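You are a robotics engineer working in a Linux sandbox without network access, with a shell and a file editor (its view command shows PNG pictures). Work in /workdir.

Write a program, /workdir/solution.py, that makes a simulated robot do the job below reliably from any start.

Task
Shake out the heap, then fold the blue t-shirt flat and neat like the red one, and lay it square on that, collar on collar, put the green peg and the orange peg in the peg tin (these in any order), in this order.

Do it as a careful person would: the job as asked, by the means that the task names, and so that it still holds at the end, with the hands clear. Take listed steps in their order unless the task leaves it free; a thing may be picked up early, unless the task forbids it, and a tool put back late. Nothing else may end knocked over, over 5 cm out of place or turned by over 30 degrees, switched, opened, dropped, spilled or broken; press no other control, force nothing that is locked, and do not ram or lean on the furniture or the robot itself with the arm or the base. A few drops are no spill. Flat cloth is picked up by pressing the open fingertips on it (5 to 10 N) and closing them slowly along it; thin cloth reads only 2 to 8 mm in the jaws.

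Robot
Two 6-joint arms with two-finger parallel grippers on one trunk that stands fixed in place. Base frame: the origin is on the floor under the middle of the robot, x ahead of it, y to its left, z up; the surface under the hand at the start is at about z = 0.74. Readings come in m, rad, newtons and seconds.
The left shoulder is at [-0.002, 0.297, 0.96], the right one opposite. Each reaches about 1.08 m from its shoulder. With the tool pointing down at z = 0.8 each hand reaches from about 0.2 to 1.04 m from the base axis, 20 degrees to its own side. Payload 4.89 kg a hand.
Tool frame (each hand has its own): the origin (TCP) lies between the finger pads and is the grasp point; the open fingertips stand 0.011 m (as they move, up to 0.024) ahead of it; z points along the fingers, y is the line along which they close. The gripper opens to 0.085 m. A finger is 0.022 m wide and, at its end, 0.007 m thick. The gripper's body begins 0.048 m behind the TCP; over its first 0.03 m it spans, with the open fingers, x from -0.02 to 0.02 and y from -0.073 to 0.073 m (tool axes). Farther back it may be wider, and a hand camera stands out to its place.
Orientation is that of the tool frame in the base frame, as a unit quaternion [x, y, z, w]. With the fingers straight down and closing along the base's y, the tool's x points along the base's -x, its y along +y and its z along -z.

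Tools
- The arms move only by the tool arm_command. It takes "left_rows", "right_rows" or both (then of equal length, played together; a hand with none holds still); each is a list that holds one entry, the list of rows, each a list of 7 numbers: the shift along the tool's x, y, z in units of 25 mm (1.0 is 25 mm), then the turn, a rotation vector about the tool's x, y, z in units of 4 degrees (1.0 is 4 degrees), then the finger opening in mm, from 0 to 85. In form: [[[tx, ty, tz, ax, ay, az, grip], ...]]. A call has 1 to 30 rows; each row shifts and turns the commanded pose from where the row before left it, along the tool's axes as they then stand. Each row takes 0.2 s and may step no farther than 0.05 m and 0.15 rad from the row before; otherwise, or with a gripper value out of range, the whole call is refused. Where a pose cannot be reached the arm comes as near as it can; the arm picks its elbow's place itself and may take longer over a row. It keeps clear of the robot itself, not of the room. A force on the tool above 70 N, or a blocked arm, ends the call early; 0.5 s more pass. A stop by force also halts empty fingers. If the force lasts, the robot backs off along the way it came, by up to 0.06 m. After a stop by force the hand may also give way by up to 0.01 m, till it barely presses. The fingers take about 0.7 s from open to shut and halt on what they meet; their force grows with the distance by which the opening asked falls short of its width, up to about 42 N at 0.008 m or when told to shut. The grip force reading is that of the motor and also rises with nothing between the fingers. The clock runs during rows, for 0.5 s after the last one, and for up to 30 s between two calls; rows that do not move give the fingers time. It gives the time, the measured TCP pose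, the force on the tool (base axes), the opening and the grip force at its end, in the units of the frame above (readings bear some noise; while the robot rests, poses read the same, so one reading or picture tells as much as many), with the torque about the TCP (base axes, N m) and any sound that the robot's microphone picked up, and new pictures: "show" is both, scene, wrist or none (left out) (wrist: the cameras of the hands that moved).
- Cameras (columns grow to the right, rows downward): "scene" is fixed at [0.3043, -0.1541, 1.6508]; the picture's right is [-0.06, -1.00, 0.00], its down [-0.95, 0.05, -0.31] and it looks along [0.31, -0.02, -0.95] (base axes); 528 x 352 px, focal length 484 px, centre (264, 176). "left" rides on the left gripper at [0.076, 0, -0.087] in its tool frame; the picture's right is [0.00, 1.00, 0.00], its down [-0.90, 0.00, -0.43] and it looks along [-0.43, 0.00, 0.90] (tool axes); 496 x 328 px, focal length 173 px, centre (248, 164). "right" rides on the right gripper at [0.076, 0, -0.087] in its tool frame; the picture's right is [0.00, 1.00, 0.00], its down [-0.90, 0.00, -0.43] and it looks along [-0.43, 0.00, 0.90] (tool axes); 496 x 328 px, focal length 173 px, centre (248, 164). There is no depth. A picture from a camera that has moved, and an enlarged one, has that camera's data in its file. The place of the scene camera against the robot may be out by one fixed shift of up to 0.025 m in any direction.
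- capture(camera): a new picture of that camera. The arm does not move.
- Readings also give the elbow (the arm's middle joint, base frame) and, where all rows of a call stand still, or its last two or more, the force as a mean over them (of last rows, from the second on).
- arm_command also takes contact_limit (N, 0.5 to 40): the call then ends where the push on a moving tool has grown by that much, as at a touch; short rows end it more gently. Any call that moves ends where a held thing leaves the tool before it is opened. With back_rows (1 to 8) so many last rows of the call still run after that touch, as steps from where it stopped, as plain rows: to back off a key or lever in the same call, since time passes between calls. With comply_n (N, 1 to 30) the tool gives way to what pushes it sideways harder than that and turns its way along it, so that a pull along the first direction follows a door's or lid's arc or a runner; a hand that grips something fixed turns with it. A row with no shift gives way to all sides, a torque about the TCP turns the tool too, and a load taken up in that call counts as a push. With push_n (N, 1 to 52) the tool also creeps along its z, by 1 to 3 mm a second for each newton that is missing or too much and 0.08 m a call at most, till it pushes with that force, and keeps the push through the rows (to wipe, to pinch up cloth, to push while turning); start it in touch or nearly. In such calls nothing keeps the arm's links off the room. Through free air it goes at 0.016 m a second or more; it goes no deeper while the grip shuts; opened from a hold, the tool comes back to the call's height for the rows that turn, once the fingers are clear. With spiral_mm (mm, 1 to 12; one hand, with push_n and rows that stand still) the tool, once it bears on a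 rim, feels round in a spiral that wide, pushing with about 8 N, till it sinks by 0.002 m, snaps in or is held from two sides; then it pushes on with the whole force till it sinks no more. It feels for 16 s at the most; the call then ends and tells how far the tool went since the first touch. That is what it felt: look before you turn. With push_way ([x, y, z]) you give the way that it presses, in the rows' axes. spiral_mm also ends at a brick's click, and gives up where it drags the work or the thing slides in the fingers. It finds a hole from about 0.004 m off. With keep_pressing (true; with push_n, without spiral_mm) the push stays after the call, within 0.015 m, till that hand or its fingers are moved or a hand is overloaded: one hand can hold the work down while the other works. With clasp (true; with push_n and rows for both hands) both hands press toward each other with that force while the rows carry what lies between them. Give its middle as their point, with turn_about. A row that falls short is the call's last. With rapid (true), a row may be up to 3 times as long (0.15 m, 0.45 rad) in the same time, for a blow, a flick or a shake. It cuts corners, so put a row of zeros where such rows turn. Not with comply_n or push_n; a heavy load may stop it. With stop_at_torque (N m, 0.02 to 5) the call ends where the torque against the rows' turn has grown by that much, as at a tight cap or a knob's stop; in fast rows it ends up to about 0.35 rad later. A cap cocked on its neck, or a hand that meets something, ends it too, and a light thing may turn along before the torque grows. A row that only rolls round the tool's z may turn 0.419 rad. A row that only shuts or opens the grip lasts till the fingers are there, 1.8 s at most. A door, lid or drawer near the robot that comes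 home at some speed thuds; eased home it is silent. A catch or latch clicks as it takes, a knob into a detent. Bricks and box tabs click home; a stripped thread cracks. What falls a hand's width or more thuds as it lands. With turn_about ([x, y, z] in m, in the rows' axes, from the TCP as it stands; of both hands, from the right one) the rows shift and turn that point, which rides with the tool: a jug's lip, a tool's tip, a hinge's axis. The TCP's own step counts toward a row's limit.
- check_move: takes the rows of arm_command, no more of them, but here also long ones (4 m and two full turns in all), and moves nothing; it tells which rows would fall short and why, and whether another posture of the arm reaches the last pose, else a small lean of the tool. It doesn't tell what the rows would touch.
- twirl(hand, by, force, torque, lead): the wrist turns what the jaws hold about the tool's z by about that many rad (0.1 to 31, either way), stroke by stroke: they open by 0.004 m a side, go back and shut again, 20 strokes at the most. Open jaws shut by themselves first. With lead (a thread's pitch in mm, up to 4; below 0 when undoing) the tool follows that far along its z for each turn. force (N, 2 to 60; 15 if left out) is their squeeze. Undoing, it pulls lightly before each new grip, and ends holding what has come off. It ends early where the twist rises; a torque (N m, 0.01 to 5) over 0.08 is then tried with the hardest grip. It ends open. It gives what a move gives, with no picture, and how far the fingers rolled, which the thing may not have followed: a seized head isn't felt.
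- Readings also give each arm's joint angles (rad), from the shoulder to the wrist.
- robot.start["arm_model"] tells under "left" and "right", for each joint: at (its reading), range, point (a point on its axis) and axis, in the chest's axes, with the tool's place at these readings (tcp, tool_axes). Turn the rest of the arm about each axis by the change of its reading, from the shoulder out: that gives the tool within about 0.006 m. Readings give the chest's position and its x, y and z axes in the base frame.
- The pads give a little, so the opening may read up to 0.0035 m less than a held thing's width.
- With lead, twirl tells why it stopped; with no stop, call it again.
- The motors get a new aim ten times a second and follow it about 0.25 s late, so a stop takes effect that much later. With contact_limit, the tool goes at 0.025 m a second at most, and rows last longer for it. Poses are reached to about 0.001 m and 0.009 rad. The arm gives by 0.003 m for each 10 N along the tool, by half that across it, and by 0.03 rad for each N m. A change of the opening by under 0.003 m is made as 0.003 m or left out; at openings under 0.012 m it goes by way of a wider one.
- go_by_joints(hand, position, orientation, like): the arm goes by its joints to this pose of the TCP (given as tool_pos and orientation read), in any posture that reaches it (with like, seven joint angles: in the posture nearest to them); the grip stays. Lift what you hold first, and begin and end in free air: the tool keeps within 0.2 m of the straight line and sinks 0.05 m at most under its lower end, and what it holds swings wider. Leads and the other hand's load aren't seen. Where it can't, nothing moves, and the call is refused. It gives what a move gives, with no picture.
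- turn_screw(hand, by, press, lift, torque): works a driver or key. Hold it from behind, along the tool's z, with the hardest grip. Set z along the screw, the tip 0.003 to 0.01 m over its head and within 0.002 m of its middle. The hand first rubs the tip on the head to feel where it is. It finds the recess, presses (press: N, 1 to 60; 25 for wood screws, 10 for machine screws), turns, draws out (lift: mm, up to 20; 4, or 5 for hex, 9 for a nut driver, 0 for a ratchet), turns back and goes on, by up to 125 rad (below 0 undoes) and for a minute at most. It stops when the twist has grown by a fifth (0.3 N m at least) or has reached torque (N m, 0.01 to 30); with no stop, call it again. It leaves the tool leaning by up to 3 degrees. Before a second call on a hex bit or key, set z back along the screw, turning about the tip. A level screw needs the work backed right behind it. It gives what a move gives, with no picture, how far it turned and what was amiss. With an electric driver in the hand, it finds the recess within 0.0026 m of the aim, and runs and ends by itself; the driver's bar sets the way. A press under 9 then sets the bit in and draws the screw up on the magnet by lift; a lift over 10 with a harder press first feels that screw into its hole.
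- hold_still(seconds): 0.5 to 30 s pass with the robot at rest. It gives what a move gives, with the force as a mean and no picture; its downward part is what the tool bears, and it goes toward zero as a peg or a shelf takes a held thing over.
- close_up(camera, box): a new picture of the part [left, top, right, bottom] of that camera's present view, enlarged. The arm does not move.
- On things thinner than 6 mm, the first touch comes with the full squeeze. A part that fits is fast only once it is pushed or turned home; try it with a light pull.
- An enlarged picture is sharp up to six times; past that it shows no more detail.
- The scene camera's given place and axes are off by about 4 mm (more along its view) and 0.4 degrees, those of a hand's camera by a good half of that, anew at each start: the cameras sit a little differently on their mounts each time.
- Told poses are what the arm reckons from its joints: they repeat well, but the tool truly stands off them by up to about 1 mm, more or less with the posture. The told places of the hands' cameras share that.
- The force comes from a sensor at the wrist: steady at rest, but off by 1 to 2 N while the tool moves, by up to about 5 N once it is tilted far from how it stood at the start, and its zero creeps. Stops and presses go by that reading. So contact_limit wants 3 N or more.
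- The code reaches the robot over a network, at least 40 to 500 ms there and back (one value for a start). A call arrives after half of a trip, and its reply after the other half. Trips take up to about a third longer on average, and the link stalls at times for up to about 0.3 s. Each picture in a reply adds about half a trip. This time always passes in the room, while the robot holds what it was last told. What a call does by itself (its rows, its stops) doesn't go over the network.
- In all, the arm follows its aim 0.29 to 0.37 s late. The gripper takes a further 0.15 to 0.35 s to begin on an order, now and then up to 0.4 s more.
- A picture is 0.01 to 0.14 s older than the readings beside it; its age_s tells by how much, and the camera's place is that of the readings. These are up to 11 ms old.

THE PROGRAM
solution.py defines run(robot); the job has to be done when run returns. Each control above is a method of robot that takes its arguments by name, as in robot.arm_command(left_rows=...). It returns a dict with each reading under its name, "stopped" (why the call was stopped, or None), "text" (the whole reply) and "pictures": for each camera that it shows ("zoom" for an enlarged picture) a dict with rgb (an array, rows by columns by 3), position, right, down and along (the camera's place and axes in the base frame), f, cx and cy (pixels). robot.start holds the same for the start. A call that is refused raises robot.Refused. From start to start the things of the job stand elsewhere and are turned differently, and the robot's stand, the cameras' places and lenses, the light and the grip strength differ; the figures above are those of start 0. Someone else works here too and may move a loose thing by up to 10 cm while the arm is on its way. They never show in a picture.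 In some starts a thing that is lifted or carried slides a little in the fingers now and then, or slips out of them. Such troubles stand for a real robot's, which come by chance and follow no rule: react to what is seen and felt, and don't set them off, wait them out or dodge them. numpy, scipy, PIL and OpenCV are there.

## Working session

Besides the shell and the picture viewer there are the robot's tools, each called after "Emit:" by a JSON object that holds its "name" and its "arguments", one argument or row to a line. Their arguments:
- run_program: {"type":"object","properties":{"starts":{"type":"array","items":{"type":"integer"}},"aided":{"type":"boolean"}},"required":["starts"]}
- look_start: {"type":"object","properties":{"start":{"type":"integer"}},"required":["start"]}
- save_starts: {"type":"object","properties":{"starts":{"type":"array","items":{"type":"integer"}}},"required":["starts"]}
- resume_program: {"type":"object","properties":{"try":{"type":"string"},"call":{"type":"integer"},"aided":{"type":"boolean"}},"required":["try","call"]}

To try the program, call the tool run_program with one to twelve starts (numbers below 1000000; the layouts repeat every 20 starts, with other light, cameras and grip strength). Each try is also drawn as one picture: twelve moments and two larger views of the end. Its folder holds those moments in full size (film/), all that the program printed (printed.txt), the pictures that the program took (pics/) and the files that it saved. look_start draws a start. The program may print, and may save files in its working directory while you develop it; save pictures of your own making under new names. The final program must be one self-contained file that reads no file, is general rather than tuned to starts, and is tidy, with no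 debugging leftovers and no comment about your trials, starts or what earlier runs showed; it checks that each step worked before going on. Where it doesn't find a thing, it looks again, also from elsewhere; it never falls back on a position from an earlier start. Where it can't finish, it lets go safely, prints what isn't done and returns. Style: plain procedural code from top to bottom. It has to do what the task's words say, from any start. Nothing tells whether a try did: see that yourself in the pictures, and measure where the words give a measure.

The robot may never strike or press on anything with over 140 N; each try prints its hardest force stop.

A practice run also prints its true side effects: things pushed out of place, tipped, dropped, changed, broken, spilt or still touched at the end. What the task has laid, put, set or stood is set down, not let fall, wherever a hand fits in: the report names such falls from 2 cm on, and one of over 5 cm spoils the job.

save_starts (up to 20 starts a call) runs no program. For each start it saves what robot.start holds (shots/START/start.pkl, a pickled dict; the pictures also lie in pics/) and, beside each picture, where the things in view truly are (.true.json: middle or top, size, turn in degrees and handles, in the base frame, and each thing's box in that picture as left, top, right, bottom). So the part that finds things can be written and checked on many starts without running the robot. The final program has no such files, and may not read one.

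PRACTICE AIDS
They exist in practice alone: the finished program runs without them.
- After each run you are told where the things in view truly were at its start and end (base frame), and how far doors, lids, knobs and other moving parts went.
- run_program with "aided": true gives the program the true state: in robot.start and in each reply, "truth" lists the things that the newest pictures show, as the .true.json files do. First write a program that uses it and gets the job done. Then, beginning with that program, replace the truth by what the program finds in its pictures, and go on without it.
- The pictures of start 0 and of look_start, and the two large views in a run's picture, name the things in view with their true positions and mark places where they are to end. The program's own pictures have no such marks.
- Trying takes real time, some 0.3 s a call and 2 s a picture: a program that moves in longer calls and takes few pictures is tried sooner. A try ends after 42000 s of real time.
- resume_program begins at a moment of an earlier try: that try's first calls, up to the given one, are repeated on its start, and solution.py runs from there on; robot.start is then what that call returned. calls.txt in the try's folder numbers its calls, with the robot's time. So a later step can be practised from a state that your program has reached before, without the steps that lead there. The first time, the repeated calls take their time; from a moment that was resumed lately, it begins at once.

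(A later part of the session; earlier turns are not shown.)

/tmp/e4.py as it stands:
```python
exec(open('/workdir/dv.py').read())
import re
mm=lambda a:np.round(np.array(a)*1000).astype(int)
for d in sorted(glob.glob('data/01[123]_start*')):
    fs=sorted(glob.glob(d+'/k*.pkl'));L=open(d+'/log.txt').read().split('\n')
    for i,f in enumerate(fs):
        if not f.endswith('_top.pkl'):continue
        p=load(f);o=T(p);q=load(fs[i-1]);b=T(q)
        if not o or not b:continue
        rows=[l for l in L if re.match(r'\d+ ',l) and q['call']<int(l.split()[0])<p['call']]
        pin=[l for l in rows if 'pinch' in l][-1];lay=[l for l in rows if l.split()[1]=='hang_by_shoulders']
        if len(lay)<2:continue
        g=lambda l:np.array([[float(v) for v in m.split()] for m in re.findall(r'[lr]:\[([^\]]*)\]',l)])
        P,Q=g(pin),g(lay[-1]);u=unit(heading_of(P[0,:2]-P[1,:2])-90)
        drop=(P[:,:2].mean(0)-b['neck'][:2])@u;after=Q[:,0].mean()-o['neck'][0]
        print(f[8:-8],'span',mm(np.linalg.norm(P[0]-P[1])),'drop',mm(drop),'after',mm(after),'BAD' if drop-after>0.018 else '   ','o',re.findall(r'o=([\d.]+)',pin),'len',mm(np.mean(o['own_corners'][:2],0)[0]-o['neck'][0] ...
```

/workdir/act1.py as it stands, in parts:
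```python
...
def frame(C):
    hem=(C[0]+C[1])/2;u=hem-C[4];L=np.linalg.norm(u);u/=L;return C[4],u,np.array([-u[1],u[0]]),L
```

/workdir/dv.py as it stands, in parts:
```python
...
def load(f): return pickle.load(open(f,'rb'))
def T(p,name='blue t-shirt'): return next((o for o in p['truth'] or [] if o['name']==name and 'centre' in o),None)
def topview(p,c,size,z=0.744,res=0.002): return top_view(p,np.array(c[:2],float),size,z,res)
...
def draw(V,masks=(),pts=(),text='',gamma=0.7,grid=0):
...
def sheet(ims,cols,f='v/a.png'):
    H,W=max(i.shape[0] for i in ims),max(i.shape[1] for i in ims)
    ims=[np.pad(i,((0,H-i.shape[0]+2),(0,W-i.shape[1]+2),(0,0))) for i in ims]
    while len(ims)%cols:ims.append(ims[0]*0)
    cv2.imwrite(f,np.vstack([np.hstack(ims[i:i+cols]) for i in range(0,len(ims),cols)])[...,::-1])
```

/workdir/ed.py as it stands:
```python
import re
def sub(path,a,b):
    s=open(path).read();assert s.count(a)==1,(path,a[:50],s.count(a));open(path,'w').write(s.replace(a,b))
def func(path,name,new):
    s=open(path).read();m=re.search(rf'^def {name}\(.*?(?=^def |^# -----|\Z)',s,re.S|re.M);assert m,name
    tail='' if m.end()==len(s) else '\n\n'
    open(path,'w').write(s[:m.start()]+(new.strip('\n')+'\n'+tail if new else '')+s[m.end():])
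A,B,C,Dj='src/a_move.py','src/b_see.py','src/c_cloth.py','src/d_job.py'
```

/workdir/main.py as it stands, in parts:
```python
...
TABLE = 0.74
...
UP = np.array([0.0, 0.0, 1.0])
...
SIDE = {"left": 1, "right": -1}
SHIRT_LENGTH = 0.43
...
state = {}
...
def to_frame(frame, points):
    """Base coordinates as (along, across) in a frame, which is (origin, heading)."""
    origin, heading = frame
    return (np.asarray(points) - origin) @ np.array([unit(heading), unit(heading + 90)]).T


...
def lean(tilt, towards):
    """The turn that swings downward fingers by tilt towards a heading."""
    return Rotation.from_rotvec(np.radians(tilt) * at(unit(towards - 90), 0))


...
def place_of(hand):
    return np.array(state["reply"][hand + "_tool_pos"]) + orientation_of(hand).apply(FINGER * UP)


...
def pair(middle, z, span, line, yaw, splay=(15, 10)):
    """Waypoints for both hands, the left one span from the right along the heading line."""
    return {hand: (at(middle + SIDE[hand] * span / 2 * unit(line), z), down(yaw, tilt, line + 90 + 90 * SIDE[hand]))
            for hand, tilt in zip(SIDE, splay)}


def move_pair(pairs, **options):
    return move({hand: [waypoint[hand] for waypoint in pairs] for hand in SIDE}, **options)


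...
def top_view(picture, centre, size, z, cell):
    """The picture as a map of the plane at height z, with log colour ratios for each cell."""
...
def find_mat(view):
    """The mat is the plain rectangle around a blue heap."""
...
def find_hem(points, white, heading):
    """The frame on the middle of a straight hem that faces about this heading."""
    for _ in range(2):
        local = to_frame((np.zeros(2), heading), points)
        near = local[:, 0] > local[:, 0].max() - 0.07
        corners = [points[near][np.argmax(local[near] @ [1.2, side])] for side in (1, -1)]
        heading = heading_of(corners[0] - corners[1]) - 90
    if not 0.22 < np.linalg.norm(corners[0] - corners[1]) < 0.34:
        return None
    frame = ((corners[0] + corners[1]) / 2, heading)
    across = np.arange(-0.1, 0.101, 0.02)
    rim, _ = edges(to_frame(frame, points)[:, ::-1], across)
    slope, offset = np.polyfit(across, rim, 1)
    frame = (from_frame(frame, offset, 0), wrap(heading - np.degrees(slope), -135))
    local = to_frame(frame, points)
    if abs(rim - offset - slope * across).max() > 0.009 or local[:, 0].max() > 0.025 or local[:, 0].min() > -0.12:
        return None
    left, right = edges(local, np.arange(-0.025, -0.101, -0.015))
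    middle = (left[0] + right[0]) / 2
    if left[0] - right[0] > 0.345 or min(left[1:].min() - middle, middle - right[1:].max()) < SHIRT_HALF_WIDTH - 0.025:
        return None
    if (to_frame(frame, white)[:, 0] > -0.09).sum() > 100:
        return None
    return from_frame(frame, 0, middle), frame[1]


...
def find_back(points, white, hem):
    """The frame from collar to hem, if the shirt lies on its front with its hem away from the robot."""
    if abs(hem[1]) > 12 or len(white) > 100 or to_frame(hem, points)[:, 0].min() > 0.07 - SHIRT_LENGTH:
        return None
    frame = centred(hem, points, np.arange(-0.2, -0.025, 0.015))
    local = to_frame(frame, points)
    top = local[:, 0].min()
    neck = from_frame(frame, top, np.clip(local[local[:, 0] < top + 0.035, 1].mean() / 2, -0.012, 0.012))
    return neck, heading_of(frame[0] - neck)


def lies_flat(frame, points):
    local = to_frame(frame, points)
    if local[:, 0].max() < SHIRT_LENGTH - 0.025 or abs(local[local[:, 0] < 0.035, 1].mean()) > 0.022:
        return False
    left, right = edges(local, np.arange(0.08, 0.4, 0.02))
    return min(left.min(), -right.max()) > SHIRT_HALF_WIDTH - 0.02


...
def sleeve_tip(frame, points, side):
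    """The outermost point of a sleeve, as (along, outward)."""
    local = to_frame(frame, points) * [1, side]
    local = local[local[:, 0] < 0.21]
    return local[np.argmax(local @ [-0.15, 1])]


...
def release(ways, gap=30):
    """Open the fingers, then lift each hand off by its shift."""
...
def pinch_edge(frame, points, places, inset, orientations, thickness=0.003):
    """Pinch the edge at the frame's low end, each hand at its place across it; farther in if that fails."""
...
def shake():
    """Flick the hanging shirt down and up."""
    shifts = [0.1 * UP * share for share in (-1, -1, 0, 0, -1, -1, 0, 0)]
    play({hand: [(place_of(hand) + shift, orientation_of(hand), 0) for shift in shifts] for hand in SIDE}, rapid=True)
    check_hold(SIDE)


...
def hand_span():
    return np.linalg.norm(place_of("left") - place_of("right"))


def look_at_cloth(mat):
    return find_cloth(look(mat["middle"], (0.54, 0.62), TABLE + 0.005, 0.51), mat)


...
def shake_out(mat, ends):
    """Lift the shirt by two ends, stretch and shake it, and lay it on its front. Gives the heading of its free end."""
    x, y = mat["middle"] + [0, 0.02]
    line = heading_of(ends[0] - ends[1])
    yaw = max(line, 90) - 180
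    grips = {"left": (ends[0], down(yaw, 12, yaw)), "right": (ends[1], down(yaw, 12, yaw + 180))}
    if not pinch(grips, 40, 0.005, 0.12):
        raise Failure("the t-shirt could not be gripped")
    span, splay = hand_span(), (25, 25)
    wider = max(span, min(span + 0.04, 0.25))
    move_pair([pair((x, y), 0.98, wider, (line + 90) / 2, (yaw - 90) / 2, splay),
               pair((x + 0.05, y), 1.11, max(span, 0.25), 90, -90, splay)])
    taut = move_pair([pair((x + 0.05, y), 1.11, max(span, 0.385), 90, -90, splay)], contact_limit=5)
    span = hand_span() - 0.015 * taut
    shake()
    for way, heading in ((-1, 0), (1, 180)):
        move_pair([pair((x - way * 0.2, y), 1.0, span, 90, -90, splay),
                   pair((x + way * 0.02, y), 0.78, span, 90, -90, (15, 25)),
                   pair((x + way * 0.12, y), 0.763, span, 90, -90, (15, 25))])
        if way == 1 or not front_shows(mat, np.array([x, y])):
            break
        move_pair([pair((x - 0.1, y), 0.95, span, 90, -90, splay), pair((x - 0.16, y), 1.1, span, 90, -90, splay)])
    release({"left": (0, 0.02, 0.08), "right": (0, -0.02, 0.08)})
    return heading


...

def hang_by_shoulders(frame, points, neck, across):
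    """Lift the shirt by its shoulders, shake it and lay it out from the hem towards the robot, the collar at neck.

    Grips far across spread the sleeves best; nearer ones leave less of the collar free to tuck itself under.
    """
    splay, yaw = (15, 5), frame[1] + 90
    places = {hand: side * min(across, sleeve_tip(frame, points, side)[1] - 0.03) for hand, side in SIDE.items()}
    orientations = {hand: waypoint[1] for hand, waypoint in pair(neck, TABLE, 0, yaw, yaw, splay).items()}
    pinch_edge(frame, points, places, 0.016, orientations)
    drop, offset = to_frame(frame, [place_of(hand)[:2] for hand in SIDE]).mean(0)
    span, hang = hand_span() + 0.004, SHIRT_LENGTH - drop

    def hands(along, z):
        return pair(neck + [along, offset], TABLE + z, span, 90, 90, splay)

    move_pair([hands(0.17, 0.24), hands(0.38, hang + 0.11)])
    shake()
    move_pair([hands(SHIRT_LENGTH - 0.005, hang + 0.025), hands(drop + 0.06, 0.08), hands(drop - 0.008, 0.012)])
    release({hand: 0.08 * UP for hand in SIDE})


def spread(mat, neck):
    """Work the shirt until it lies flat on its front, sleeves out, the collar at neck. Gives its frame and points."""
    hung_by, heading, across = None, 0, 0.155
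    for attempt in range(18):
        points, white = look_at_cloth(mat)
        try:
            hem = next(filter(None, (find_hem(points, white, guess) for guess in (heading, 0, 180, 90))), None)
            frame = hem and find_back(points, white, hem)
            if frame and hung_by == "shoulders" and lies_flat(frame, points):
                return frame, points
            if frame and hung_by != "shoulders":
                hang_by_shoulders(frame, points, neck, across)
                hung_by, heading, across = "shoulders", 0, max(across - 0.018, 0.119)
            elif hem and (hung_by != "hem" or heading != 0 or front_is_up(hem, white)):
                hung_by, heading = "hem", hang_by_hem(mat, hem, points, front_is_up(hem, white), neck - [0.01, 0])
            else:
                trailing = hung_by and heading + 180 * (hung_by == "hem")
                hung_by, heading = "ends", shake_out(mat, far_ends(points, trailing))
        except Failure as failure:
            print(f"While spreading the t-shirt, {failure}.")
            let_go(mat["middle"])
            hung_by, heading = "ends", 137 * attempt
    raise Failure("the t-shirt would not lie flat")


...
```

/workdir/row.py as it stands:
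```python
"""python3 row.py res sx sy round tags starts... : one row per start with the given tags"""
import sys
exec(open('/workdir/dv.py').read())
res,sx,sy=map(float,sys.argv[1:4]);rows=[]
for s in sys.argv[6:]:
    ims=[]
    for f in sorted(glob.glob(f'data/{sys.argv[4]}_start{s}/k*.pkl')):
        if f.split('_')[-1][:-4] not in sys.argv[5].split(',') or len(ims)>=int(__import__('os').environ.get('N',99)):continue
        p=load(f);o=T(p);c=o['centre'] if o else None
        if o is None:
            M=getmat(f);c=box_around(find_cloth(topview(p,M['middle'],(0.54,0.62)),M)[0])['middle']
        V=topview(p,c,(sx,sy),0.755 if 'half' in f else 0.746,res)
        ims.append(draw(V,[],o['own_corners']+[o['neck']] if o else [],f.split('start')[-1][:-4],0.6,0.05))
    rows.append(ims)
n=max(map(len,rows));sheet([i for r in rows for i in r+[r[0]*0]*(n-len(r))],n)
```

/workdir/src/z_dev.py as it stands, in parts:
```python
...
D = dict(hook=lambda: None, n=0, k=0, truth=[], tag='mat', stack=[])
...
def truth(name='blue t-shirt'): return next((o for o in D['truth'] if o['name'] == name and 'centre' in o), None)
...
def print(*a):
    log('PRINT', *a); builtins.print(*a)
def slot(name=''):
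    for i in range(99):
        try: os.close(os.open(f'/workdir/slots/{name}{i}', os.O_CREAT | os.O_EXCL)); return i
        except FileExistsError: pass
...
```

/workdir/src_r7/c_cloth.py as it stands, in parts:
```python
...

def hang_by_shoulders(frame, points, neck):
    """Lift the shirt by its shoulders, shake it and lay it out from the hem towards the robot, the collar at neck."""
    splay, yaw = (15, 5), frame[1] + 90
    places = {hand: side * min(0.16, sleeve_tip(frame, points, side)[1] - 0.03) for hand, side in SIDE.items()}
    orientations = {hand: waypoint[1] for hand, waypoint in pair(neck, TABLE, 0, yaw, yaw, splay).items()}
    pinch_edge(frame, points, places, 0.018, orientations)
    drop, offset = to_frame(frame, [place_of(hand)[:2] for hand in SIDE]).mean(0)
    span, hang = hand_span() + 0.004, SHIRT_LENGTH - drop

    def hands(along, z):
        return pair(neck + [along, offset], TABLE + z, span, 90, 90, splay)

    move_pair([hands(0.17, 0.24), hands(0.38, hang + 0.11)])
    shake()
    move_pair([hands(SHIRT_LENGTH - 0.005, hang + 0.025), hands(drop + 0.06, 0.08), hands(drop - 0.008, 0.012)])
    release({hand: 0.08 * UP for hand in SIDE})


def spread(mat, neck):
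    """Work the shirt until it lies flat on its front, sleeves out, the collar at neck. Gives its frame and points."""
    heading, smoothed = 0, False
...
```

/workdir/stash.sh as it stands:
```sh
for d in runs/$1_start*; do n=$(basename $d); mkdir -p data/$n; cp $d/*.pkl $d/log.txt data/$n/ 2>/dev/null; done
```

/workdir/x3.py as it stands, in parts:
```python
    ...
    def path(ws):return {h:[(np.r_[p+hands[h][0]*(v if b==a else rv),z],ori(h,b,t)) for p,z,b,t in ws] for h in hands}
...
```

```bash
cd /workdir; cat > /tmp/ed2.py <<'E'
exec(open('ed.py').read())
sub(B,'local[near] @ [1.2, side]','local[near] @ [2, side]')
sub(B,'.min() > 0.07 - SHIRT_LENGTH','.min() > 0.11 - SHIRT_LENGTH')
sub(C,'''    span = hand_span() - 0.015 * taut
    shake()
''','''    span = min(hand_span() - 0.015 * taut, 0.39)
    shake()
''')
func(C,'hang_by_shoulders','''
def hang_by_shoulders(frame, points, neck):
    """Lift the shirt by its shoulders, shake it and lay it out from the hem towards the robot, the collar at neck."""
    splay, yaw = (15, 5), frame[1] + 90
    places = {hand: side * min(0.16, sleeve_tip(frame, points, side)[1] - 0.03) for hand, side in SIDE.items()}
    orientations = {hand: waypoint[1] for hand, waypoint in pair(neck, TABLE, 0, yaw, yaw, splay).items()}
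    pinch_edge(frame, points, places, 0.017, orientations)
    drop, offset = to_frame(frame, [place_of(hand)[:2] for hand in SIDE]).mean(0)
    span, hang = hand_span() + 0.004, SHIRT_LENGTH - drop

    def hands(along, z):
        return pair(neck + [along, offset], TABLE + z, span, 90, 90, splay)

    move_pair([hands(0.17, 0.24), hands(0.38, hang + 0.11)])
    shake()
    move_pair([hands(SHIRT_LENGTH - 0.005, hang + 0.025), hands(drop + 0.035, 0.065)])
    # The drooping collar comes down backwards, or it would catch on the mat and tuck itself under.
    move_pair([hands(drop + 0.047, 0.011), hands(drop - 0.008, 0.011)], step=0.02)
    release({hand: 0.08 * UP for hand in SIDE})
''')
sub(C,"    hung_by, heading, across = None, 0, 0.155\n","    hung_by, heading, sleeves_out = None, 0, False\n")
sub(C,'''            if frame and hung_by == "shoulders" and lies_flat(frame, points):''','''            if frame and sleeves_out and lies_flat(frame, points):''')
sub(C,'''                hang_by_shoulders(frame, points, neck, across)
                hung_by, heading, across = "shoulders", 0, max(across - 0.018, 0.119)
''','''                hang_by_shoulders(frame, points, neck)
                hung_by, heading, sleeves_out = "shoulders", 0, True
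''')
E
python3 /tmp/ed2.py; cat > src/y_exp.py <<'E'
def setup(): pass
def _run(robot):
    state.update(robot=robot, reply=robot.start, gap={'left': 36, 'right': 85})
    p = pickle.load(open('/workdir/data/013_start339/k01_mat.pkl', 'rb'))
    mat = find_mat(top_view(p, np.array((0.52, -0.37)), (0.8, 0.92), TABLE, 0.003))
    neck = np.array([0.3, -0.385])
    for i in range(4):
        points, white = look_at_cloth(mat)
        hem = find_hem(points, white, 0); frame = hem and find_back(points, white, hem)
        o = truth(); builtins.print(i, frame, frame and lies_flat(frame, points), o['neck'], o['own_corners'], o['lies_open'])
        if not frame or i == 3: break
        hang_by_shoulders(frame, points, neck)
E
sh build.sh; cat main.py src/z_dev.py src/y_exp.py > solution.py
```

```text
(no output)
```

Emit:
{"name": "resume_program", "arguments": {
  "try": "013_start339",
  "call": 31,
  "aided": true
}}

```text
start 339: the program ran to its end; ended at 221 s after 29 calls; force stops 0; side effects: none; picture: runs/015_start339/film.png
truly, at the start (base frame, m): blue t-shirt middle [0.527, -0.431, 0.773], its own corners (two of the hem, then the upper outer ends) [[0.599, -0.424, 0.741], [0.54, -0.436, 0.741], [0.475, -0.335, 0.741], [0.571, -0.511, 0.741]], the middle of its top edge [0.454, -0.427, 0.742], 19% lying open; green peg middle [0.601, -0.124, 0.748], turned -21.0 degrees; peg tin top [0.605, 0.035, 0.744], turned -90.0 degrees; orange peg middle [0.59, -0.063, 0.748], turned 21.0 degrees; blue rag middle [0.667, 0.242, 0.841], its own corners [[0.78, 0.153, 0.841], [0.758, 0.349, 0.841], [0.561, 0.328, 0.841], [0.583, 0.132, 0.841]], 100% lying open; peg tin middle [0.605, 0.035, 0.757], turned -90.0 degrees; folded red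 t-shirt middle [0.398, -0.041, 0.771], turned -89.0 degrees; spice mill leaflet middle [0.42, 0.325, 0.84], turned -90.0 degrees; folded cream t-shirt middle [0.408, -0.037, 0.75], turned -91.0 degrees; bean jug middle [0.854, 0.228, 0.896], turned -70.0 degrees; wicker basket middle [0.809, -0.042, 0.77], turned -96.0 degrees; filter lid middle [0.57, -0.813, 0.855], turned -90.0 degrees
truly, at the end (base frame, m): blue t-shirt middle [0.415, -0.393, 0.749], its own corners (two of the hem, then the upper outer ends) [[0.631, -0.256, 0.749], [0.609, -0.558, 0.745], [0.327, -0.611, 0.743], [0.318, -0.159, 0.751]], the middle of its top edge [0.328, -0.398, 0.742], 76% lying open; green peg middle [0.601, -0.124, 0.748], turned -21.0 degrees; peg tin top [0.605, 0.035, 0.744], turned -90.0 degrees; orange peg middle [0.59, -0.063, 0.748], turned 21.0 degrees; blue rag middle [0.667, 0.242, 0.841], its own corners [[0.78, 0.153, 0.841], [0.758, 0.349, 0.841], [0.561, 0.328, 0.841], [0.583, 0.132, 0.841]], 100% lying open; peg tin middle [0.605, 0.035, 0.757], turned -90.0 degrees; folded red t-shirt middle [0.398, -0.041, 0.771], turned -89.0 degrees; folded cream t-shirt middle [0.408, -0.037, 0.75], turned -91.0 degrees; spice mill leaflet middle [0.42, 0.325, 0.84], turned -90.0 degrees; bean jug middle [0.854, 0.228, 0.896], turned -70.0 degrees; wicker basket middle [0.809, -0.042, 0.77], turned -96.0 degrees; coffee tray leaflet middle [0.899, -0.435, 0.873], turned -90.0 degrees
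0 (array([ 0.295, -0.379]), np.float64(-0.5334781487544468)) True [0.3, -0.38, 0.742] [[0.714, -0.244, 0.75], [0.714, -0.538, 0.749], [0.412, -0.578, 0.741], [0.42, -0.205, 0.741]] 0.92
1 (array([ 0.298, -0.386]), np.float64(0.5108537099988173)) True [0.302, -0.389, 0.742] [[0.71, -0.241, 0.747], [0.71, -0.544, 0.746], [0.377, -0.605, 0.743], [0.398, -0.173, 0.742]] 0.93
2 (array([ 0.346, -0.381]), np.float64(-1.209510368692402)) False [0.362, -0.389, 0.742] [[0.698, -0.245, 0.749], [0.692, -0.551, 0.746], [0.374, -0.61, 0.744], [0.393, -0.166, 0.753]] 0.82
3 (array([ 0.291, -0.37 ]), np.float64(-4.6169753066796835)) False [0.328, -0.398, 0.742] [[0.631, -0.256, 0.749], [0.609, -0.558, 0.745], [0.327, -0.611, 0.743], [0.318, -0.159, 0.751]] 0.76
```

```bash
cd /workdir; sh stash.sh 015; cat > /tmp/e6.py <<'E'
import sys
exec(open('/workdir/dv.py').read())
ims=[]
for g in sys.argv[1:]:
  for f in sorted(glob.glob('data/'+g)):
    p=load(f);o=T(p);c=np.array(o['neck'][:2])
    V=topview(p,(0.5,c[1]),(0.5,0.56),0.746,0.0012)
    ims.append(draw(V,[],o['own_corners']+[o['neck']],f.split('start')[-1][:-4],0.6))
sheet(ims,4)
E
python3 /tmp/e6.py '015_start339/k*'; grep "^[0-9]" data/015_start339/log.txt | cut -c1-150
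```

```text
1 look t=119.1 l:[0.544 0.075 1.02 ] F[0 0 0] o=36.0 r:[ 0.6   -0.425  1.133] F[0 0 0] o=85.2  
3 hang_by_shoulders/pinch t=124.3 l:[ 0.368 -0.222  0.748] F[ 0  1 -1] o=36.0 r:[ 0.362 -0.54   0.746] F[0 0 1] o=36.4  
4 hang_by_shoulders/pinch t=129.2 l:[ 0.369 -0.224  0.745] F[2 1 7] o=3.2 r:[ 0.363 -0.541  0.742] F[ 1 -1  7] o=3.2  
5 hang_by_shoulders t=132.9 l:[ 0.681 -0.228  1.203] F[ 0  0 -2] o=3.2 r:[ 0.68  -0.549  1.207] F[ 0 -1  0] o=3.2  
6 hang_by_shoulders/shake t=135.6 l:[ 0.681 -0.228  1.204] F[ 0  1 -2] o=3.2 r:[ 0.68  -0.551  1.207] F[0 0 0] o=3.2  
7 hang_by_shoulders t=139.4 l:[ 0.405 -0.227  0.805] F[ 1  0 -1] o=3.2 r:[ 0.405 -0.546  0.806] F[0 0 0] o=3.2  
8 hang_by_shoulders t=141.6 l:[ 0.363 -0.227  0.751] F[ 1  0 -1] o=3.2 r:[ 0.363 -0.547  0.751] F[ 0 -1  1] o=3.2  
9 hang_by_shoulders/release t=144.7 l:[ 0.363 -0.227  0.832] F[ 0  1 -1] o=30.0 r:[ 0.364 -0.548  0.83 ] F[0 0 0] o=30.4  
10 look t=148.2 l:[0.543 0.074 1.02 ] F[0 0 0] o=36.0 r:[ 0.6   -0.424  1.133] F[0 0 0] o=84.8  
12 hang_by_shoulders/pinch t=153.5 l:[ 0.373 -0.227  0.747] F[ 0  0 -1] o=36.0 r:[ 0.375 -0.544  0.744] F[-1  0  1] o=36.4  
13 hang_by_shoulders/pinch t=166.8 l:[ 0.374 -0.229  0.745] F[1 0 7] o=6.4 r:[ 0.375 -0.545  0.743] F[-1  0  7] o=6.4  
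14 hang_by_shoulders t=170.4 l:[ 0.683 -0.227  1.196] F[ 0  1 -1] o=6.0 r:[ 0.681 -0.545  1.201] F[0 0 0] o=4.0  
15 hang_by_shoulders/shake t=173.1 l:[ 0.683 -0.227  1.197] F[ 0  1 -2] o=6.0 r:[ 0.681 -0.546  1.201] F[1 0 0] o=4.0  
16 hang_by_shoulders t=176.8 l:[ 0.411 -0.227  0.805] F[ 0  0 -1] o=6.0 r:[ 0.41  -0.547  0.806] F[0 0 1] o=4.0  
17 hang_by_shoulders t=178.9 l:[ 0.368 -0.225  0.751] F[ 1  0 -1] o=6.0 r:[ 0.369 -0.546  0.751] F[1 0 1] o=4.0  
18 hang_by_shoulders/release t=182.0 l:[ 0.368 -0.226  0.831] F[ 0  0 -2] o=30.0 r:[ 0.369 -0.546  0.831] F[ 0 -1  0] o=30.0  
19 look t=185.7 l:[0.546 0.073 1.021] F[0 0 0] o=36.0 r:[ 0.6   -0.425  1.132] F[ 0 -1  0] o=85.2  
21 hang_by_shoulders/pinch t=190.9 l:[ 0.372 -0.221  0.747] F[ 0  0 -1] o=36.0 r:[ 0.372 -0.541  0.746] F[ 0 -1  1] o=36.4  
22 hang_by_shoulders/pinch t=200.1 l:[ 0.373 -0.224  0.745] F[1 2 7] o=5.6 r:[ 0.372 -0.541  0.743] F[0 0 7] o=5.6  
23 hang_by_shoulders t=203.8 l:[ 0.682 -0.226  1.246] F[ 0  1 -1] o=5.2 r:[ 0.679 -0.548  1.25 ] F[0 0 0] o=5.6  
24 hang_by_shoulders/shake t=206.3 l:[ 0.681 -0.226  1.247] F[ 0  1 -1] o=5.2 r:[ 0.679 -0.549  1.25 ] F[0 0 0] o=5.6  
25 hang_by_shoulders t=210.2 l:[ 0.362 -0.225  0.805] F[ 0  0 -1] o=5.2 r:[ 0.36  -0.546  0.807] F[ 0 -1  0] o=5.6  
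26 hang_by_shoulders t=212.4 l:[ 0.319 -0.224  0.752] F[ 0  1 -1] o=5.2 r:[ 0.319 -0.546  0.751] F[1 0 1] o=5.6  
27 hang_by_shoulders/release t=216.2 l:[ 0.319 -0.224  0.831] F[ 0  0 -2] o=30.4 r:[ 0.32  -0.547  0.831] F[0 0 0] o=30.4  
28 look t=220.2 l:[0.543 0.076 1.02 ] F[0 0 0] o=36.4 r:[ 0.6   -0.425  1.132] F[0 0 1] o=85.2  
```

View /workdir/v/a.png

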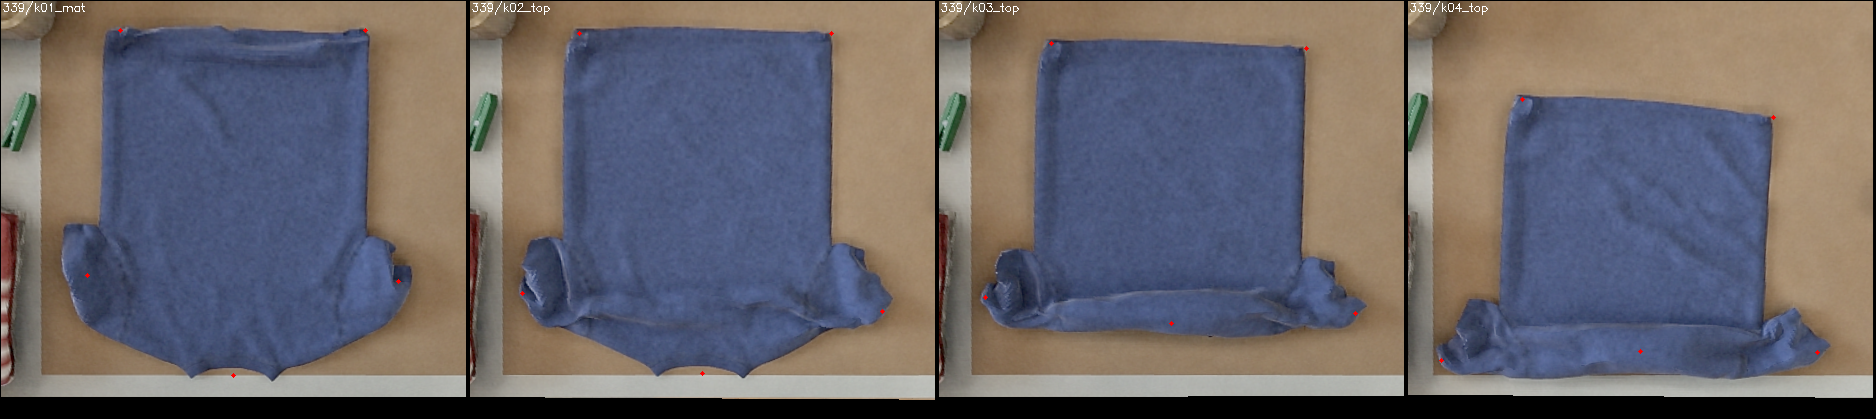

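```bash
cd /workdir; cat > src/y_exp.py <<'E'
def setup(): pass
def shoulders(frame, points, neck, across=0.16, inset=0.018, extra=0.004, tilt=0, path=((0.06, 0.08), (-0.008, 0.012)), step=0.045):
    splay, yaw = (15, 5), frame[1] + 90
    places = {hand: side * min(across, sleeve_tip(frame, points, side)[1] - 0.03) for hand, side in SIDE.items()}
    orientations = {hand: waypoint[1] for hand, waypoint in pair(neck, TABLE, 0, yaw, yaw, splay).items()}
    pinch_edge(frame, points, places, inset, orientations)
    drop, offset = to_frame(frame, [place_of(hand)[:2] for hand in SIDE]).mean(0)
    span, hang = hand_span() + extra, SHIRT_LENGTH - drop
    def hands(along, z, t=0):
        return {h: (p, lean(t, 180) * o) for h, (p, o) in pair(neck + [along, offset], TABLE + z, span, 90, 90, splay).items()}
    move_pair([hands(0.17, 0.24), hands(0.38, hang + 0.11)])
    shake()
    move_pair([hands(SHIRT_LENGTH - 0.005, hang + 0.025), hands(drop + path[0][0], path[0][1], tilt)] + ([hands(drop + a, z, tilt) for a, z in path[1:]] if step > 0.04 else []))
    if step < 0.04: move_pair([hands(drop + a, z, tilt) for a, z in path[1:]], step=step)
    release({hand: 0.08 * UP for hand in SIDE})
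VARS = [dict(extra=-0.01), dict(tilt=35), dict(path=((0.005, 0.06), (0.002, 0.012)), step=0.02), dict(across=0.145, inset=0.014),
        dict(path=((0.035, 0.065), (0.04, 0.028), (-0.006, 0.024), (-0.008, 0.012)), step=0.02)]
def _run(robot):
    state.update(robot=robot, reply=robot.start, gap={'left': 36, 'right': 85})
    p = pickle.load(open('/workdir/data/013_start339/k01_mat.pkl', 'rb'))
    mat = find_mat(top_view(p, np.array((0.52, -0.37)), (0.8, 0.92), TABLE, 0.003))
    neck = np.array([0.3, -0.385]); V = VARS[slot('sh') % len(VARS)]
    points, white = look_at_cloth(mat)
    hem = find_hem(points, white, 0); frame = hem and find_back(points, white, hem)
    shoulders(frame, points, neck, **V); D['tag'] = 'top'
    look_at_cloth(mat); builtins.print(V)
E
rm -f slots/sh*; cat main.py src/z_dev.py src/y_exp.py > solution.py
```

```text
(no output)
```

Emit:
{"name": "resume_program", "arguments": {
  "try": "013_start339",
  "call": 31,
  "aided": true
}}

```text
start 339: the program ran to its end; ended at 152 s after 10 calls; force stops 0; side effects: none; picture: runs/016_start339/film.png
truly, at the start (base frame, m): blue t-shirt middle [0.527, -0.431, 0.773], its own corners (two of the hem, then the upper outer ends) [[0.599, -0.424, 0.741], [0.54, -0.436, 0.741], [0.475, -0.335, 0.741], [0.571, -0.511, 0.741]], the middle of its top edge [0.454, -0.427, 0.742], 19% lying open; green peg middle [0.601, -0.124, 0.748], turned -21.0 degrees; peg tin top [0.605, 0.035, 0.744], turned -90.0 degrees; orange peg middle [0.59, -0.063, 0.748], turned 21.0 degrees; blue rag middle [0.667, 0.242, 0.841], its own corners [[0.78, 0.153, 0.841], [0.758, 0.349, 0.841], [0.561, 0.328, 0.841], [0.583, 0.132, 0.841]], 100% lying open; peg tin middle [0.605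, 0.035, 0.757], turned -90.0 degrees; folded red t-shirt middle [0.398, -0.041, 0.771], turned -89.0 degrees; spice mill leaflet middle [0.42, 0.325, 0.84], turned -90.0 degrees; folded cream t-shirt middle [0.408, -0.037, 0.75], turned -91.0 degrees; bean jug middle [0.854, 0.228, 0.896], turned -70.0 degrees; wicker basket middle [0.809, -0.042, 0.77], turned -96.0 degrees; filter lid middle [0.57, -0.813, 0.855], turned -90.0 degrees
truly, at the end (base frame, m): blue t-shirt middle [0.495, -0.386, 0.746], its own corners (two of the hem, then the upper outer ends) [[0.713, -0.241, 0.748], [0.713, -0.544, 0.746], [0.393, -0.599, 0.741], [0.401, -0.175, 0.741]], the middle of its top edge [0.331, -0.392, 0.742], 88% lying open; green peg middle [0.601, -0.124, 0.748], turned -21.0 degrees; peg tin top [0.605, 0.035, 0.744], turned -90.0 degrees; orange peg middle [0.59, -0.063, 0.748], turned 21.0 degrees; blue rag middle [0.667, 0.242, 0.841], its own corners [[0.78, 0.153, 0.841], [0.758, 0.349, 0.841], [0.561, 0.328, 0.841], [0.583, 0.132, 0.841]], 100% lying open; peg tin middle [0.605, 0.035, 0.757], turned -90.0 degrees; folded red t-shirt middle [0.398, -0.041, 0.771], turned -89.0 degrees; folded cream t-shirt middle [0.408, -0.037, 0.75], turned -91.0 degrees; spice mill leaflet middle [0.42, 0.325, 0.84], turned -90.0 degrees; bean jug middle [0.854, 0.228, 0.896], turned -70.0 degrees; wicker basket middle [0.809, -0.042, 0.77], turned -96.0 degrees; coffee tray leaflet middle [0.899, -0.435, 0.873], turned -90.0 degrees
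{'extra': -0.01}
```

Emit:
{"name": "resume_program", "arguments": {
  "try": "013_start339",
  "call": 31,
  "aided": true
}}

```text
start 339: the program ran to its end; ended at 151 s after 10 calls; force stops 0; side effects: none; picture: runs/017_start339/film.png
truly, at the start (base frame, m): blue t-shirt middle [0.527, -0.431, 0.773], its own corners (two of the hem, then the upper outer ends) [[0.599, -0.424, 0.741], [0.54, -0.436, 0.741], [0.475, -0.335, 0.741], [0.571, -0.511, 0.741]], the middle of its top edge [0.454, -0.427, 0.742], 19% lying open; green peg middle [0.601, -0.124, 0.748], turned -21.0 degrees; peg tin top [0.605, 0.035, 0.744], turned -90.0 degrees; orange peg middle [0.59, -0.063, 0.748], turned 21.0 degrees; blue rag middle [0.667, 0.242, 0.841], its own corners [[0.78, 0.153, 0.841], [0.758, 0.349, 0.841], [0.561, 0.328, 0.841], [0.583, 0.132, 0.841]], 100% lying open; peg tin middle [0.605, 0.035, 0.757], turned -90.0 degrees; folded red t-shirt middle [0.398, -0.041, 0.771], turned -89.0 degrees; spice mill leaflet middle [0.42, 0.325, 0.84], turned -90.0 degrees; folded cream t-shirt middle [0.408, -0.037, 0.75], turned -91.0 degrees; bean jug middle [0.854, 0.228, 0.896], turned -70.0 degrees; wicker basket middle [0.809, -0.042, 0.77], turned -96.0 degrees; filter lid middle [0.57, -0.813, 0.855], turned -90.0 degrees
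truly, at the end (base frame, m): blue t-shirt middle [0.489, -0.385, 0.745], its own corners (two of the hem, then the upper outer ends) [[0.71, -0.241, 0.748], [0.71, -0.542, 0.746], [0.397, -0.602, 0.741], [0.402, -0.176, 0.741]], the middle of its top edge [0.31, -0.386, 0.742], 92% lying open; green peg middle [0.601, -0.124, 0.748], turned -21.0 degrees; peg tin top [0.605, 0.035, 0.744], turned -90.0 degrees; orange peg middle [0.59, -0.063, 0.748], turned 21.0 degrees; blue rag middle [0.667, 0.242, 0.841], its own corners [[0.78, 0.153, 0.841], [0.758, 0.349, 0.841], [0.561, 0.328, 0.841], [0.583, 0.132, 0.841]], 100% lying open; peg tin middle [0.605, 0.035, 0.757], turned -90.0 degrees; folded red t-shirt middle [0.398, -0.041, 0.771], turned -89.0 degrees; folded cream t-shirt middle [0.408, -0.037, 0.75], turned -91.0 degrees; spice mill leaflet middle [0.42, 0.325, 0.84], turned -90.0 degrees; bean jug middle [0.854, 0.228, 0.896], turned -70.0 degrees; wicker basket middle [0.809, -0.042, 0.77], turned -96.0 degrees; coffee tray leaflet middle [0.899, -0.435, 0.873], turned -90.0 degrees
{'tilt': 35}
```

Emit:
{"name": "resume_program", "arguments": {
  "try": "013_start339",
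  "call": 31,
  "aided": true
}}

```text
start 339: the program ran to its end; ended at 152 s after 11 calls; force stops 0; side effects: none; picture: runs/018_start339/film.png
truly, at the start (base frame, m): blue t-shirt middle [0.527, -0.431, 0.773], its own corners (two of the hem, then the upper outer ends) [[0.599, -0.424, 0.741], [0.54, -0.436, 0.741], [0.475, -0.335, 0.741], [0.571, -0.511, 0.741]], the middle of its top edge [0.454, -0.427, 0.742], 19% lying open; green peg middle [0.601, -0.124, 0.748], turned -21.0 degrees; peg tin top [0.605, 0.035, 0.744], turned -90.0 degrees; orange peg middle [0.59, -0.063, 0.748], turned 21.0 degrees; blue rag middle [0.667, 0.242, 0.841], its own corners [[0.78, 0.153, 0.841], [0.758, 0.349, 0.841], [0.561, 0.328, 0.841], [0.583, 0.132, 0.841]], 100% lying open; peg tin middle [0.605, 0.035, 0.757], turned -90.0 degrees; folded red t-shirt middle [0.398, -0.041, 0.771], turned -89.0 degrees; spice mill leaflet middle [0.42, 0.325, 0.84], turned -90.0 degrees; folded cream t-shirt middle [0.408, -0.037, 0.75], turned -91.0 degrees; bean jug middle [0.854, 0.228, 0.896], turned -70.0 degrees; wicker basket middle [0.809, -0.042, 0.77], turned -96.0 degrees; filter lid middle [0.57, -0.813, 0.855], turned -90.0 degrees
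truly, at the end (base frame, m): blue t-shirt middle [0.491, -0.387, 0.745], its own corners (two of the hem, then the upper outer ends) [[0.713, -0.247, 0.746], [0.711, -0.545, 0.748], [0.374, -0.6, 0.752], [0.378, -0.168, 0.751]], the middle of its top edge [0.308, -0.389, 0.742], 93% lying open; green peg middle [0.601, -0.124, 0.748], turned -21.0 degrees; peg tin top [0.605, 0.035, 0.744], turned -90.0 degrees; orange peg middle [0.59, -0.063, 0.748], turned 21.0 degrees; blue rag middle [0.667, 0.242, 0.841], its own corners [[0.78, 0.153, 0.841], [0.758, 0.349, 0.841], [0.561, 0.328, 0.841], [0.583, 0.132, 0.841]], 100% lying open; peg tin middle [0.605, 0.035, 0.757], turned -90.0 degrees; folded red t-shirt middle [0.398, -0.041, 0.771], turned -89.0 degrees; folded cream t-shirt middle [0.408, -0.037, 0.75], turned -91.0 degrees; spice mill leaflet middle [0.42, 0.325, 0.84], turned -90.0 degrees; bean jug middle [0.854, 0.228, 0.896], turned -70.0 degrees; wicker basket middle [0.809, -0.042, 0.77], turned -96.0 degrees; coffee tray leaflet middle [0.899, -0.435, 0.873], turned -90.0 degrees
{'path': ((0.005, 0.06), (0.002, 0.012)), 'step': 0.02}
```

Emit:
{"name": "resume_program", "arguments": {
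  "try": "013_start339",
  "call": 31,
  "aided": true
}}

```text
start 339: the program ran to its end; ended at 152 s after 10 calls; force stops 0; side effects: none; picture: runs/019_start339/film.png
truly, at the start (base frame, m): blue t-shirt middle [0.527, -0.431, 0.773], its own corners (two of the hem, then the upper outer ends) [[0.599, -0.424, 0.741], [0.54, -0.436, 0.741], [0.475, -0.335, 0.741], [0.571, -0.511, 0.741]], the middle of its top edge [0.454, -0.427, 0.742], 19% lying open; green peg middle [0.601, -0.124, 0.748], turned -21.0 degrees; peg tin top [0.605, 0.035, 0.744], turned -90.0 degrees; orange peg middle [0.59, -0.063, 0.748], turned 21.0 degrees; blue rag middle [0.667, 0.242, 0.841], its own corners [[0.78, 0.153, 0.841], [0.758, 0.349, 0.841], [0.561, 0.328, 0.841], [0.583, 0.132, 0.841]], 100% lying open; peg tin middle [0.605, 0.035, 0.757], turned -90.0 degrees; folded red t-shirt middle [0.398, -0.041, 0.771], turned -89.0 degrees; spice mill leaflet middle [0.42, 0.325, 0.84], turned -90.0 degrees; folded cream t-shirt middle [0.408, -0.037, 0.75], turned -91.0 degrees; bean jug middle [0.854, 0.228, 0.896], turned -70.0 degrees; wicker basket middle [0.809, -0.042, 0.77], turned -96.0 degrees; filter lid middle [0.57, -0.813, 0.855], turned -90.0 degrees
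truly, at the end (base frame, m): blue t-shirt middle [0.487, -0.386, 0.744], its own corners (two of the hem, then the upper outer ends) [[0.71, -0.244, 0.746], [0.71, -0.545, 0.747], [0.399, -0.603, 0.741], [0.406, -0.192, 0.741]], the middle of its top edge [0.293, -0.386, 0.742], 95% lying open; green peg middle [0.601, -0.124, 0.748], turned -21.0 degrees; peg tin top [0.605, 0.035, 0.744], turned -90.0 degrees; orange peg middle [0.59, -0.063, 0.748], turned 21.0 degrees; blue rag middle [0.667, 0.242, 0.841], its own corners [[0.78, 0.153, 0.841], [0.758, 0.349, 0.841], [0.561, 0.328, 0.841], [0.583, 0.132, 0.841]], 100% lying open; peg tin middle [0.605, 0.035, 0.757], turned -90.0 degrees; folded red t-shirt middle [0.398, -0.041, 0.771], turned -89.0 degrees; folded cream t-shirt middle [0.408, -0.037, 0.75], turned -91.0 degrees; spice mill leaflet middle [0.42, 0.325, 0.84], turned -90.0 degrees; bean jug middle [0.854, 0.228, 0.896], turned -70.0 degrees; wicker basket middle [0.809, -0.042, 0.77], turned -96.0 degrees; coffee tray leaflet middle [0.899, -0.435, 0.873], turned -90.0 degrees
{'across': 0.145, 'inset': 0.014}
```

Emit:
{"name": "resume_program", "arguments": {
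  "try": "013_start339",
  "call": 31,
  "aided": true
}}

```text
start 339: the program ran to its end; ended at 153 s after 11 calls; force stops 0; side effects: none; picture: runs/020_start339/film.png
truly, at the start (base frame, m): blue t-shirt middle [0.527, -0.431, 0.773], its own corners (two of the hem, then the upper outer ends) [[0.599, -0.424, 0.741], [0.54, -0.436, 0.741], [0.475, -0.335, 0.741], [0.571, -0.511, 0.741]], the middle of its top edge [0.454, -0.427, 0.742], 19% lying open; green peg middle [0.601, -0.124, 0.748], turned -21.0 degrees; peg tin top [0.605, 0.035, 0.744], turned -90.0 degrees; orange peg middle [0.59, -0.063, 0.748], turned 21.0 degrees; blue rag middle [0.667, 0.242, 0.841], its own corners [[0.78, 0.153, 0.841], [0.758, 0.349, 0.841], [0.561, 0.328, 0.841], [0.583, 0.132, 0.841]], 100% lying open; peg tin middle [0.605, 0.035, 0.757], turned -90.0 degrees; folded red t-shirt middle [0.398, -0.041, 0.771], turned -89.0 degrees; spice mill leaflet middle [0.42, 0.325, 0.84], turned -90.0 degrees; folded cream t-shirt middle [0.408, -0.037, 0.75], turned -91.0 degrees; bean jug middle [0.854, 0.228, 0.896], turned -70.0 degrees; wicker basket middle [0.809, -0.042, 0.77], turned -96.0 degrees; filter lid middle [0.57, -0.813, 0.855], turned -90.0 degrees
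truly, at the end (base frame, m): blue t-shirt middle [0.49, -0.387, 0.745], its own corners (two of the hem, then the upper outer ends) [[0.713, -0.242, 0.749], [0.71, -0.546, 0.748], [0.385, -0.611, 0.741], [0.393, -0.168, 0.748]], the middle of its top edge [0.306, -0.388, 0.742], 94% lying open; green peg middle [0.601, -0.124, 0.748], turned -21.0 degrees; peg tin top [0.605, 0.035, 0.744], turned -90.0 degrees; orange peg middle [0.59, -0.063, 0.748], turned 21.0 degrees; blue rag middle [0.667, 0.242, 0.841], its own corners [[0.78, 0.153, 0.841], [0.758, 0.349, 0.841], [0.561, 0.328, 0.841], [0.583, 0.132, 0.841]], 100% lying open; peg tin middle [0.605, 0.035, 0.757], turned -90.0 degrees; folded red t-shirt middle [0.398, -0.041, 0.771], turned -89.0 degrees; folded cream t-shirt middle [0.408, -0.037, 0.75], turned -91.0 degrees; spice mill leaflet middle [0.42, 0.325, 0.84], turned -90.0 degrees; bean jug middle [0.854, 0.228, 0.896], turned -70.0 degrees; wicker basket middle [0.809, -0.042, 0.77], turned -96.0 degrees; coffee tray leaflet middle [0.899, -0.435, 0.873], turned -90.0 degrees
{'path': ((0.035, 0.065), (0.04, 0.028), (-0.006, 0.024), (-0.008, 0.012)), 'step': 0.02}
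```

```bash
cd /workdir; for n in 016 017 018 019 020; do sh stash.sh $n; done; sed -i 's/sheet(ims,4)/sheet(ims,min(5,len(ims)))/; s/0.746,0.0012/0.746,0.0015/' /tmp/e6.py; python3 /tmp/e6.py '01[6-9]_start339/k*top*' '020_start339/k*top*'
```

```text
(no output)
```

View /workdir/v/a.png

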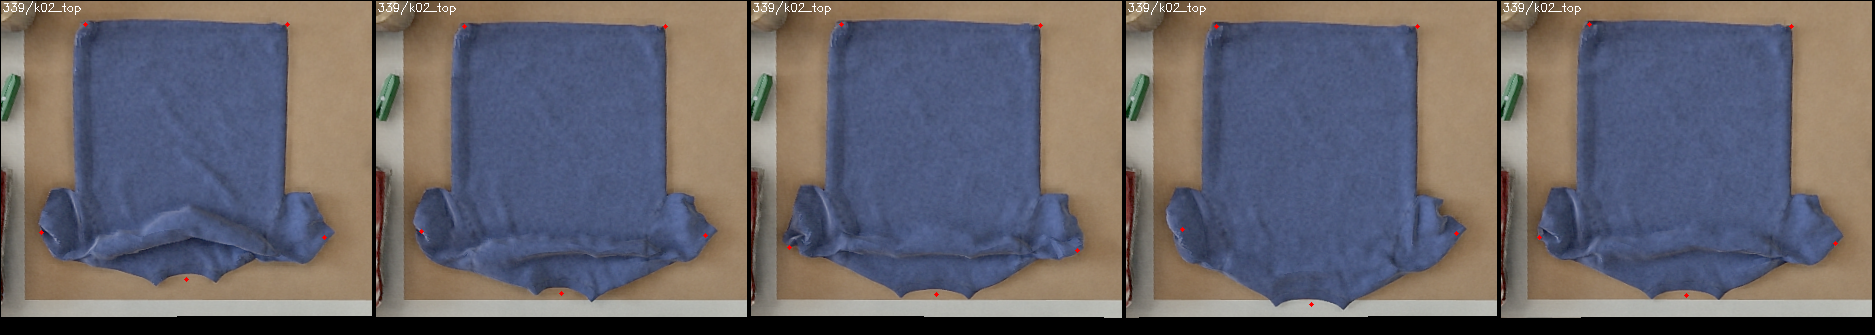

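```bash
cd /workdir; sed -i "s/01\[123\]_start/01[49]_start/" /tmp/e4.py; python3 /tmp/e4.py | cut -c1-90; for d in data/012_start* data/014_start*; do echo -n "${d:14} "; grep "seen end\|seen half" $d/log.txt | awk '{printf "%s %s; ", $2,$4}'; echo; done; grep -h "measure_bundle\|find_stacked\|is_neat" data/014_start*/log.txt | cut -c1-160; N=8 python3 row.py 0.002 0.5 0.5 014 sleeve,corner,tuck,half,end 354 355 342
```

```text
_start339/k14 span 308 drop 92 after -22 BAD o ['6.0', '6.0'] len 302 z 0.742 F ['[ 0  1 -
_start339/k16 span 270 drop 46 after 47     o ['5.2', '5.2'] len 408 z 0.742 F ['[ 0  1 -2
_start342/k08 span 306 drop 44 after 52     o ['2.4', '3.6'] len 419 z 0.742 F ['[ 0 -1  0
_start342/k32 span 307 drop 52 after 54     o ['2.9', '2.9'] len 419 z 0.742 F ['[ 0 -1  1
_start354/k07 span 307 drop 45 after 50     o ['2.7', '3.3'] len 419 z 0.742 F ['[2 1 0]',
_start355/k07 span 306 drop 55 after 50     o ['4.8', '2.9'] len 407 z 0.742 F ['[-1  0  1
_start355/k09 span 273 drop 45 after 54     o ['2.9', '4.8'] len 421 z 0.742 F ['[-1  1  1
300 half 0.781; end 0.813; 
301 half 0.774; end 0.813; 
303 half 0.79; end 0.819; 
306 half 0.776; 
307 half 0.791; 
309 
310 half 0.775; end 0.814; 
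311 half 0.778; end 0.814; 
313 half 0.781; end 0.816; 
316 half 0.78; end 0.819; 
317 half 0.777; end 0.818; 
319 half 0.795; 
339 
342 half 0.786; end 0.814; end 0.771; 
354 half 0.786; end 0.824; end 0.773; 
355 half 0.785; end 0.817; end 0.779; 
     measure_bundle -> {'frame': (([ 0.525, -0.379]), (-0.358)), 'width': (0.177), 'length': (0.239), 'excess': (0.005), 'askew': (2.016)}
     is_neat -> True
     find_stacked -> ((([0.528, 0.005]), (6.603)), True_)
     measure_bundle -> {'frame': (([ 0.529, -0.377]), (-0.254)), 'width': (0.186), 'length': (0.232), 'excess': (0.005), 'askew': (0.528)}
     is_neat -> True
     measure_bundle -> {'frame': (([ 0.509, -0.397]), (7.205)), 'width': (0.182), 'length': (0.228), 'excess': (0.004), 'askew': (-4.339)}
     is_neat -> True
     find_stacked -> ((([ 0.52 , -0.014]), (1.822)), True_)
     measure_bundle -> {'frame': (([ 0.517, -0.393]), (5.346)), 'width': (0.202), 'length': (0.222), 'excess': (0.008), 'askew': (2.847)}
     is_neat -> False
     measure_bundle -> {'frame': (([ 0.513, -0.397]), (5.091)), 'width': (0.184), 'length': (0.234), 'excess': (0.010), 'askew': (3.734)}
     is_neat -> True
     find_stacked -> ((([ 0.477, -0.024]), (5.914)), True_)
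     measure_bundle -> {'frame': (([ 0.515, -0.408]), (6.104)), 'width': (0.197), 'length': (0.226), 'excess': (0.018), 'askew': (11.071)}
     is_neat -> False
```

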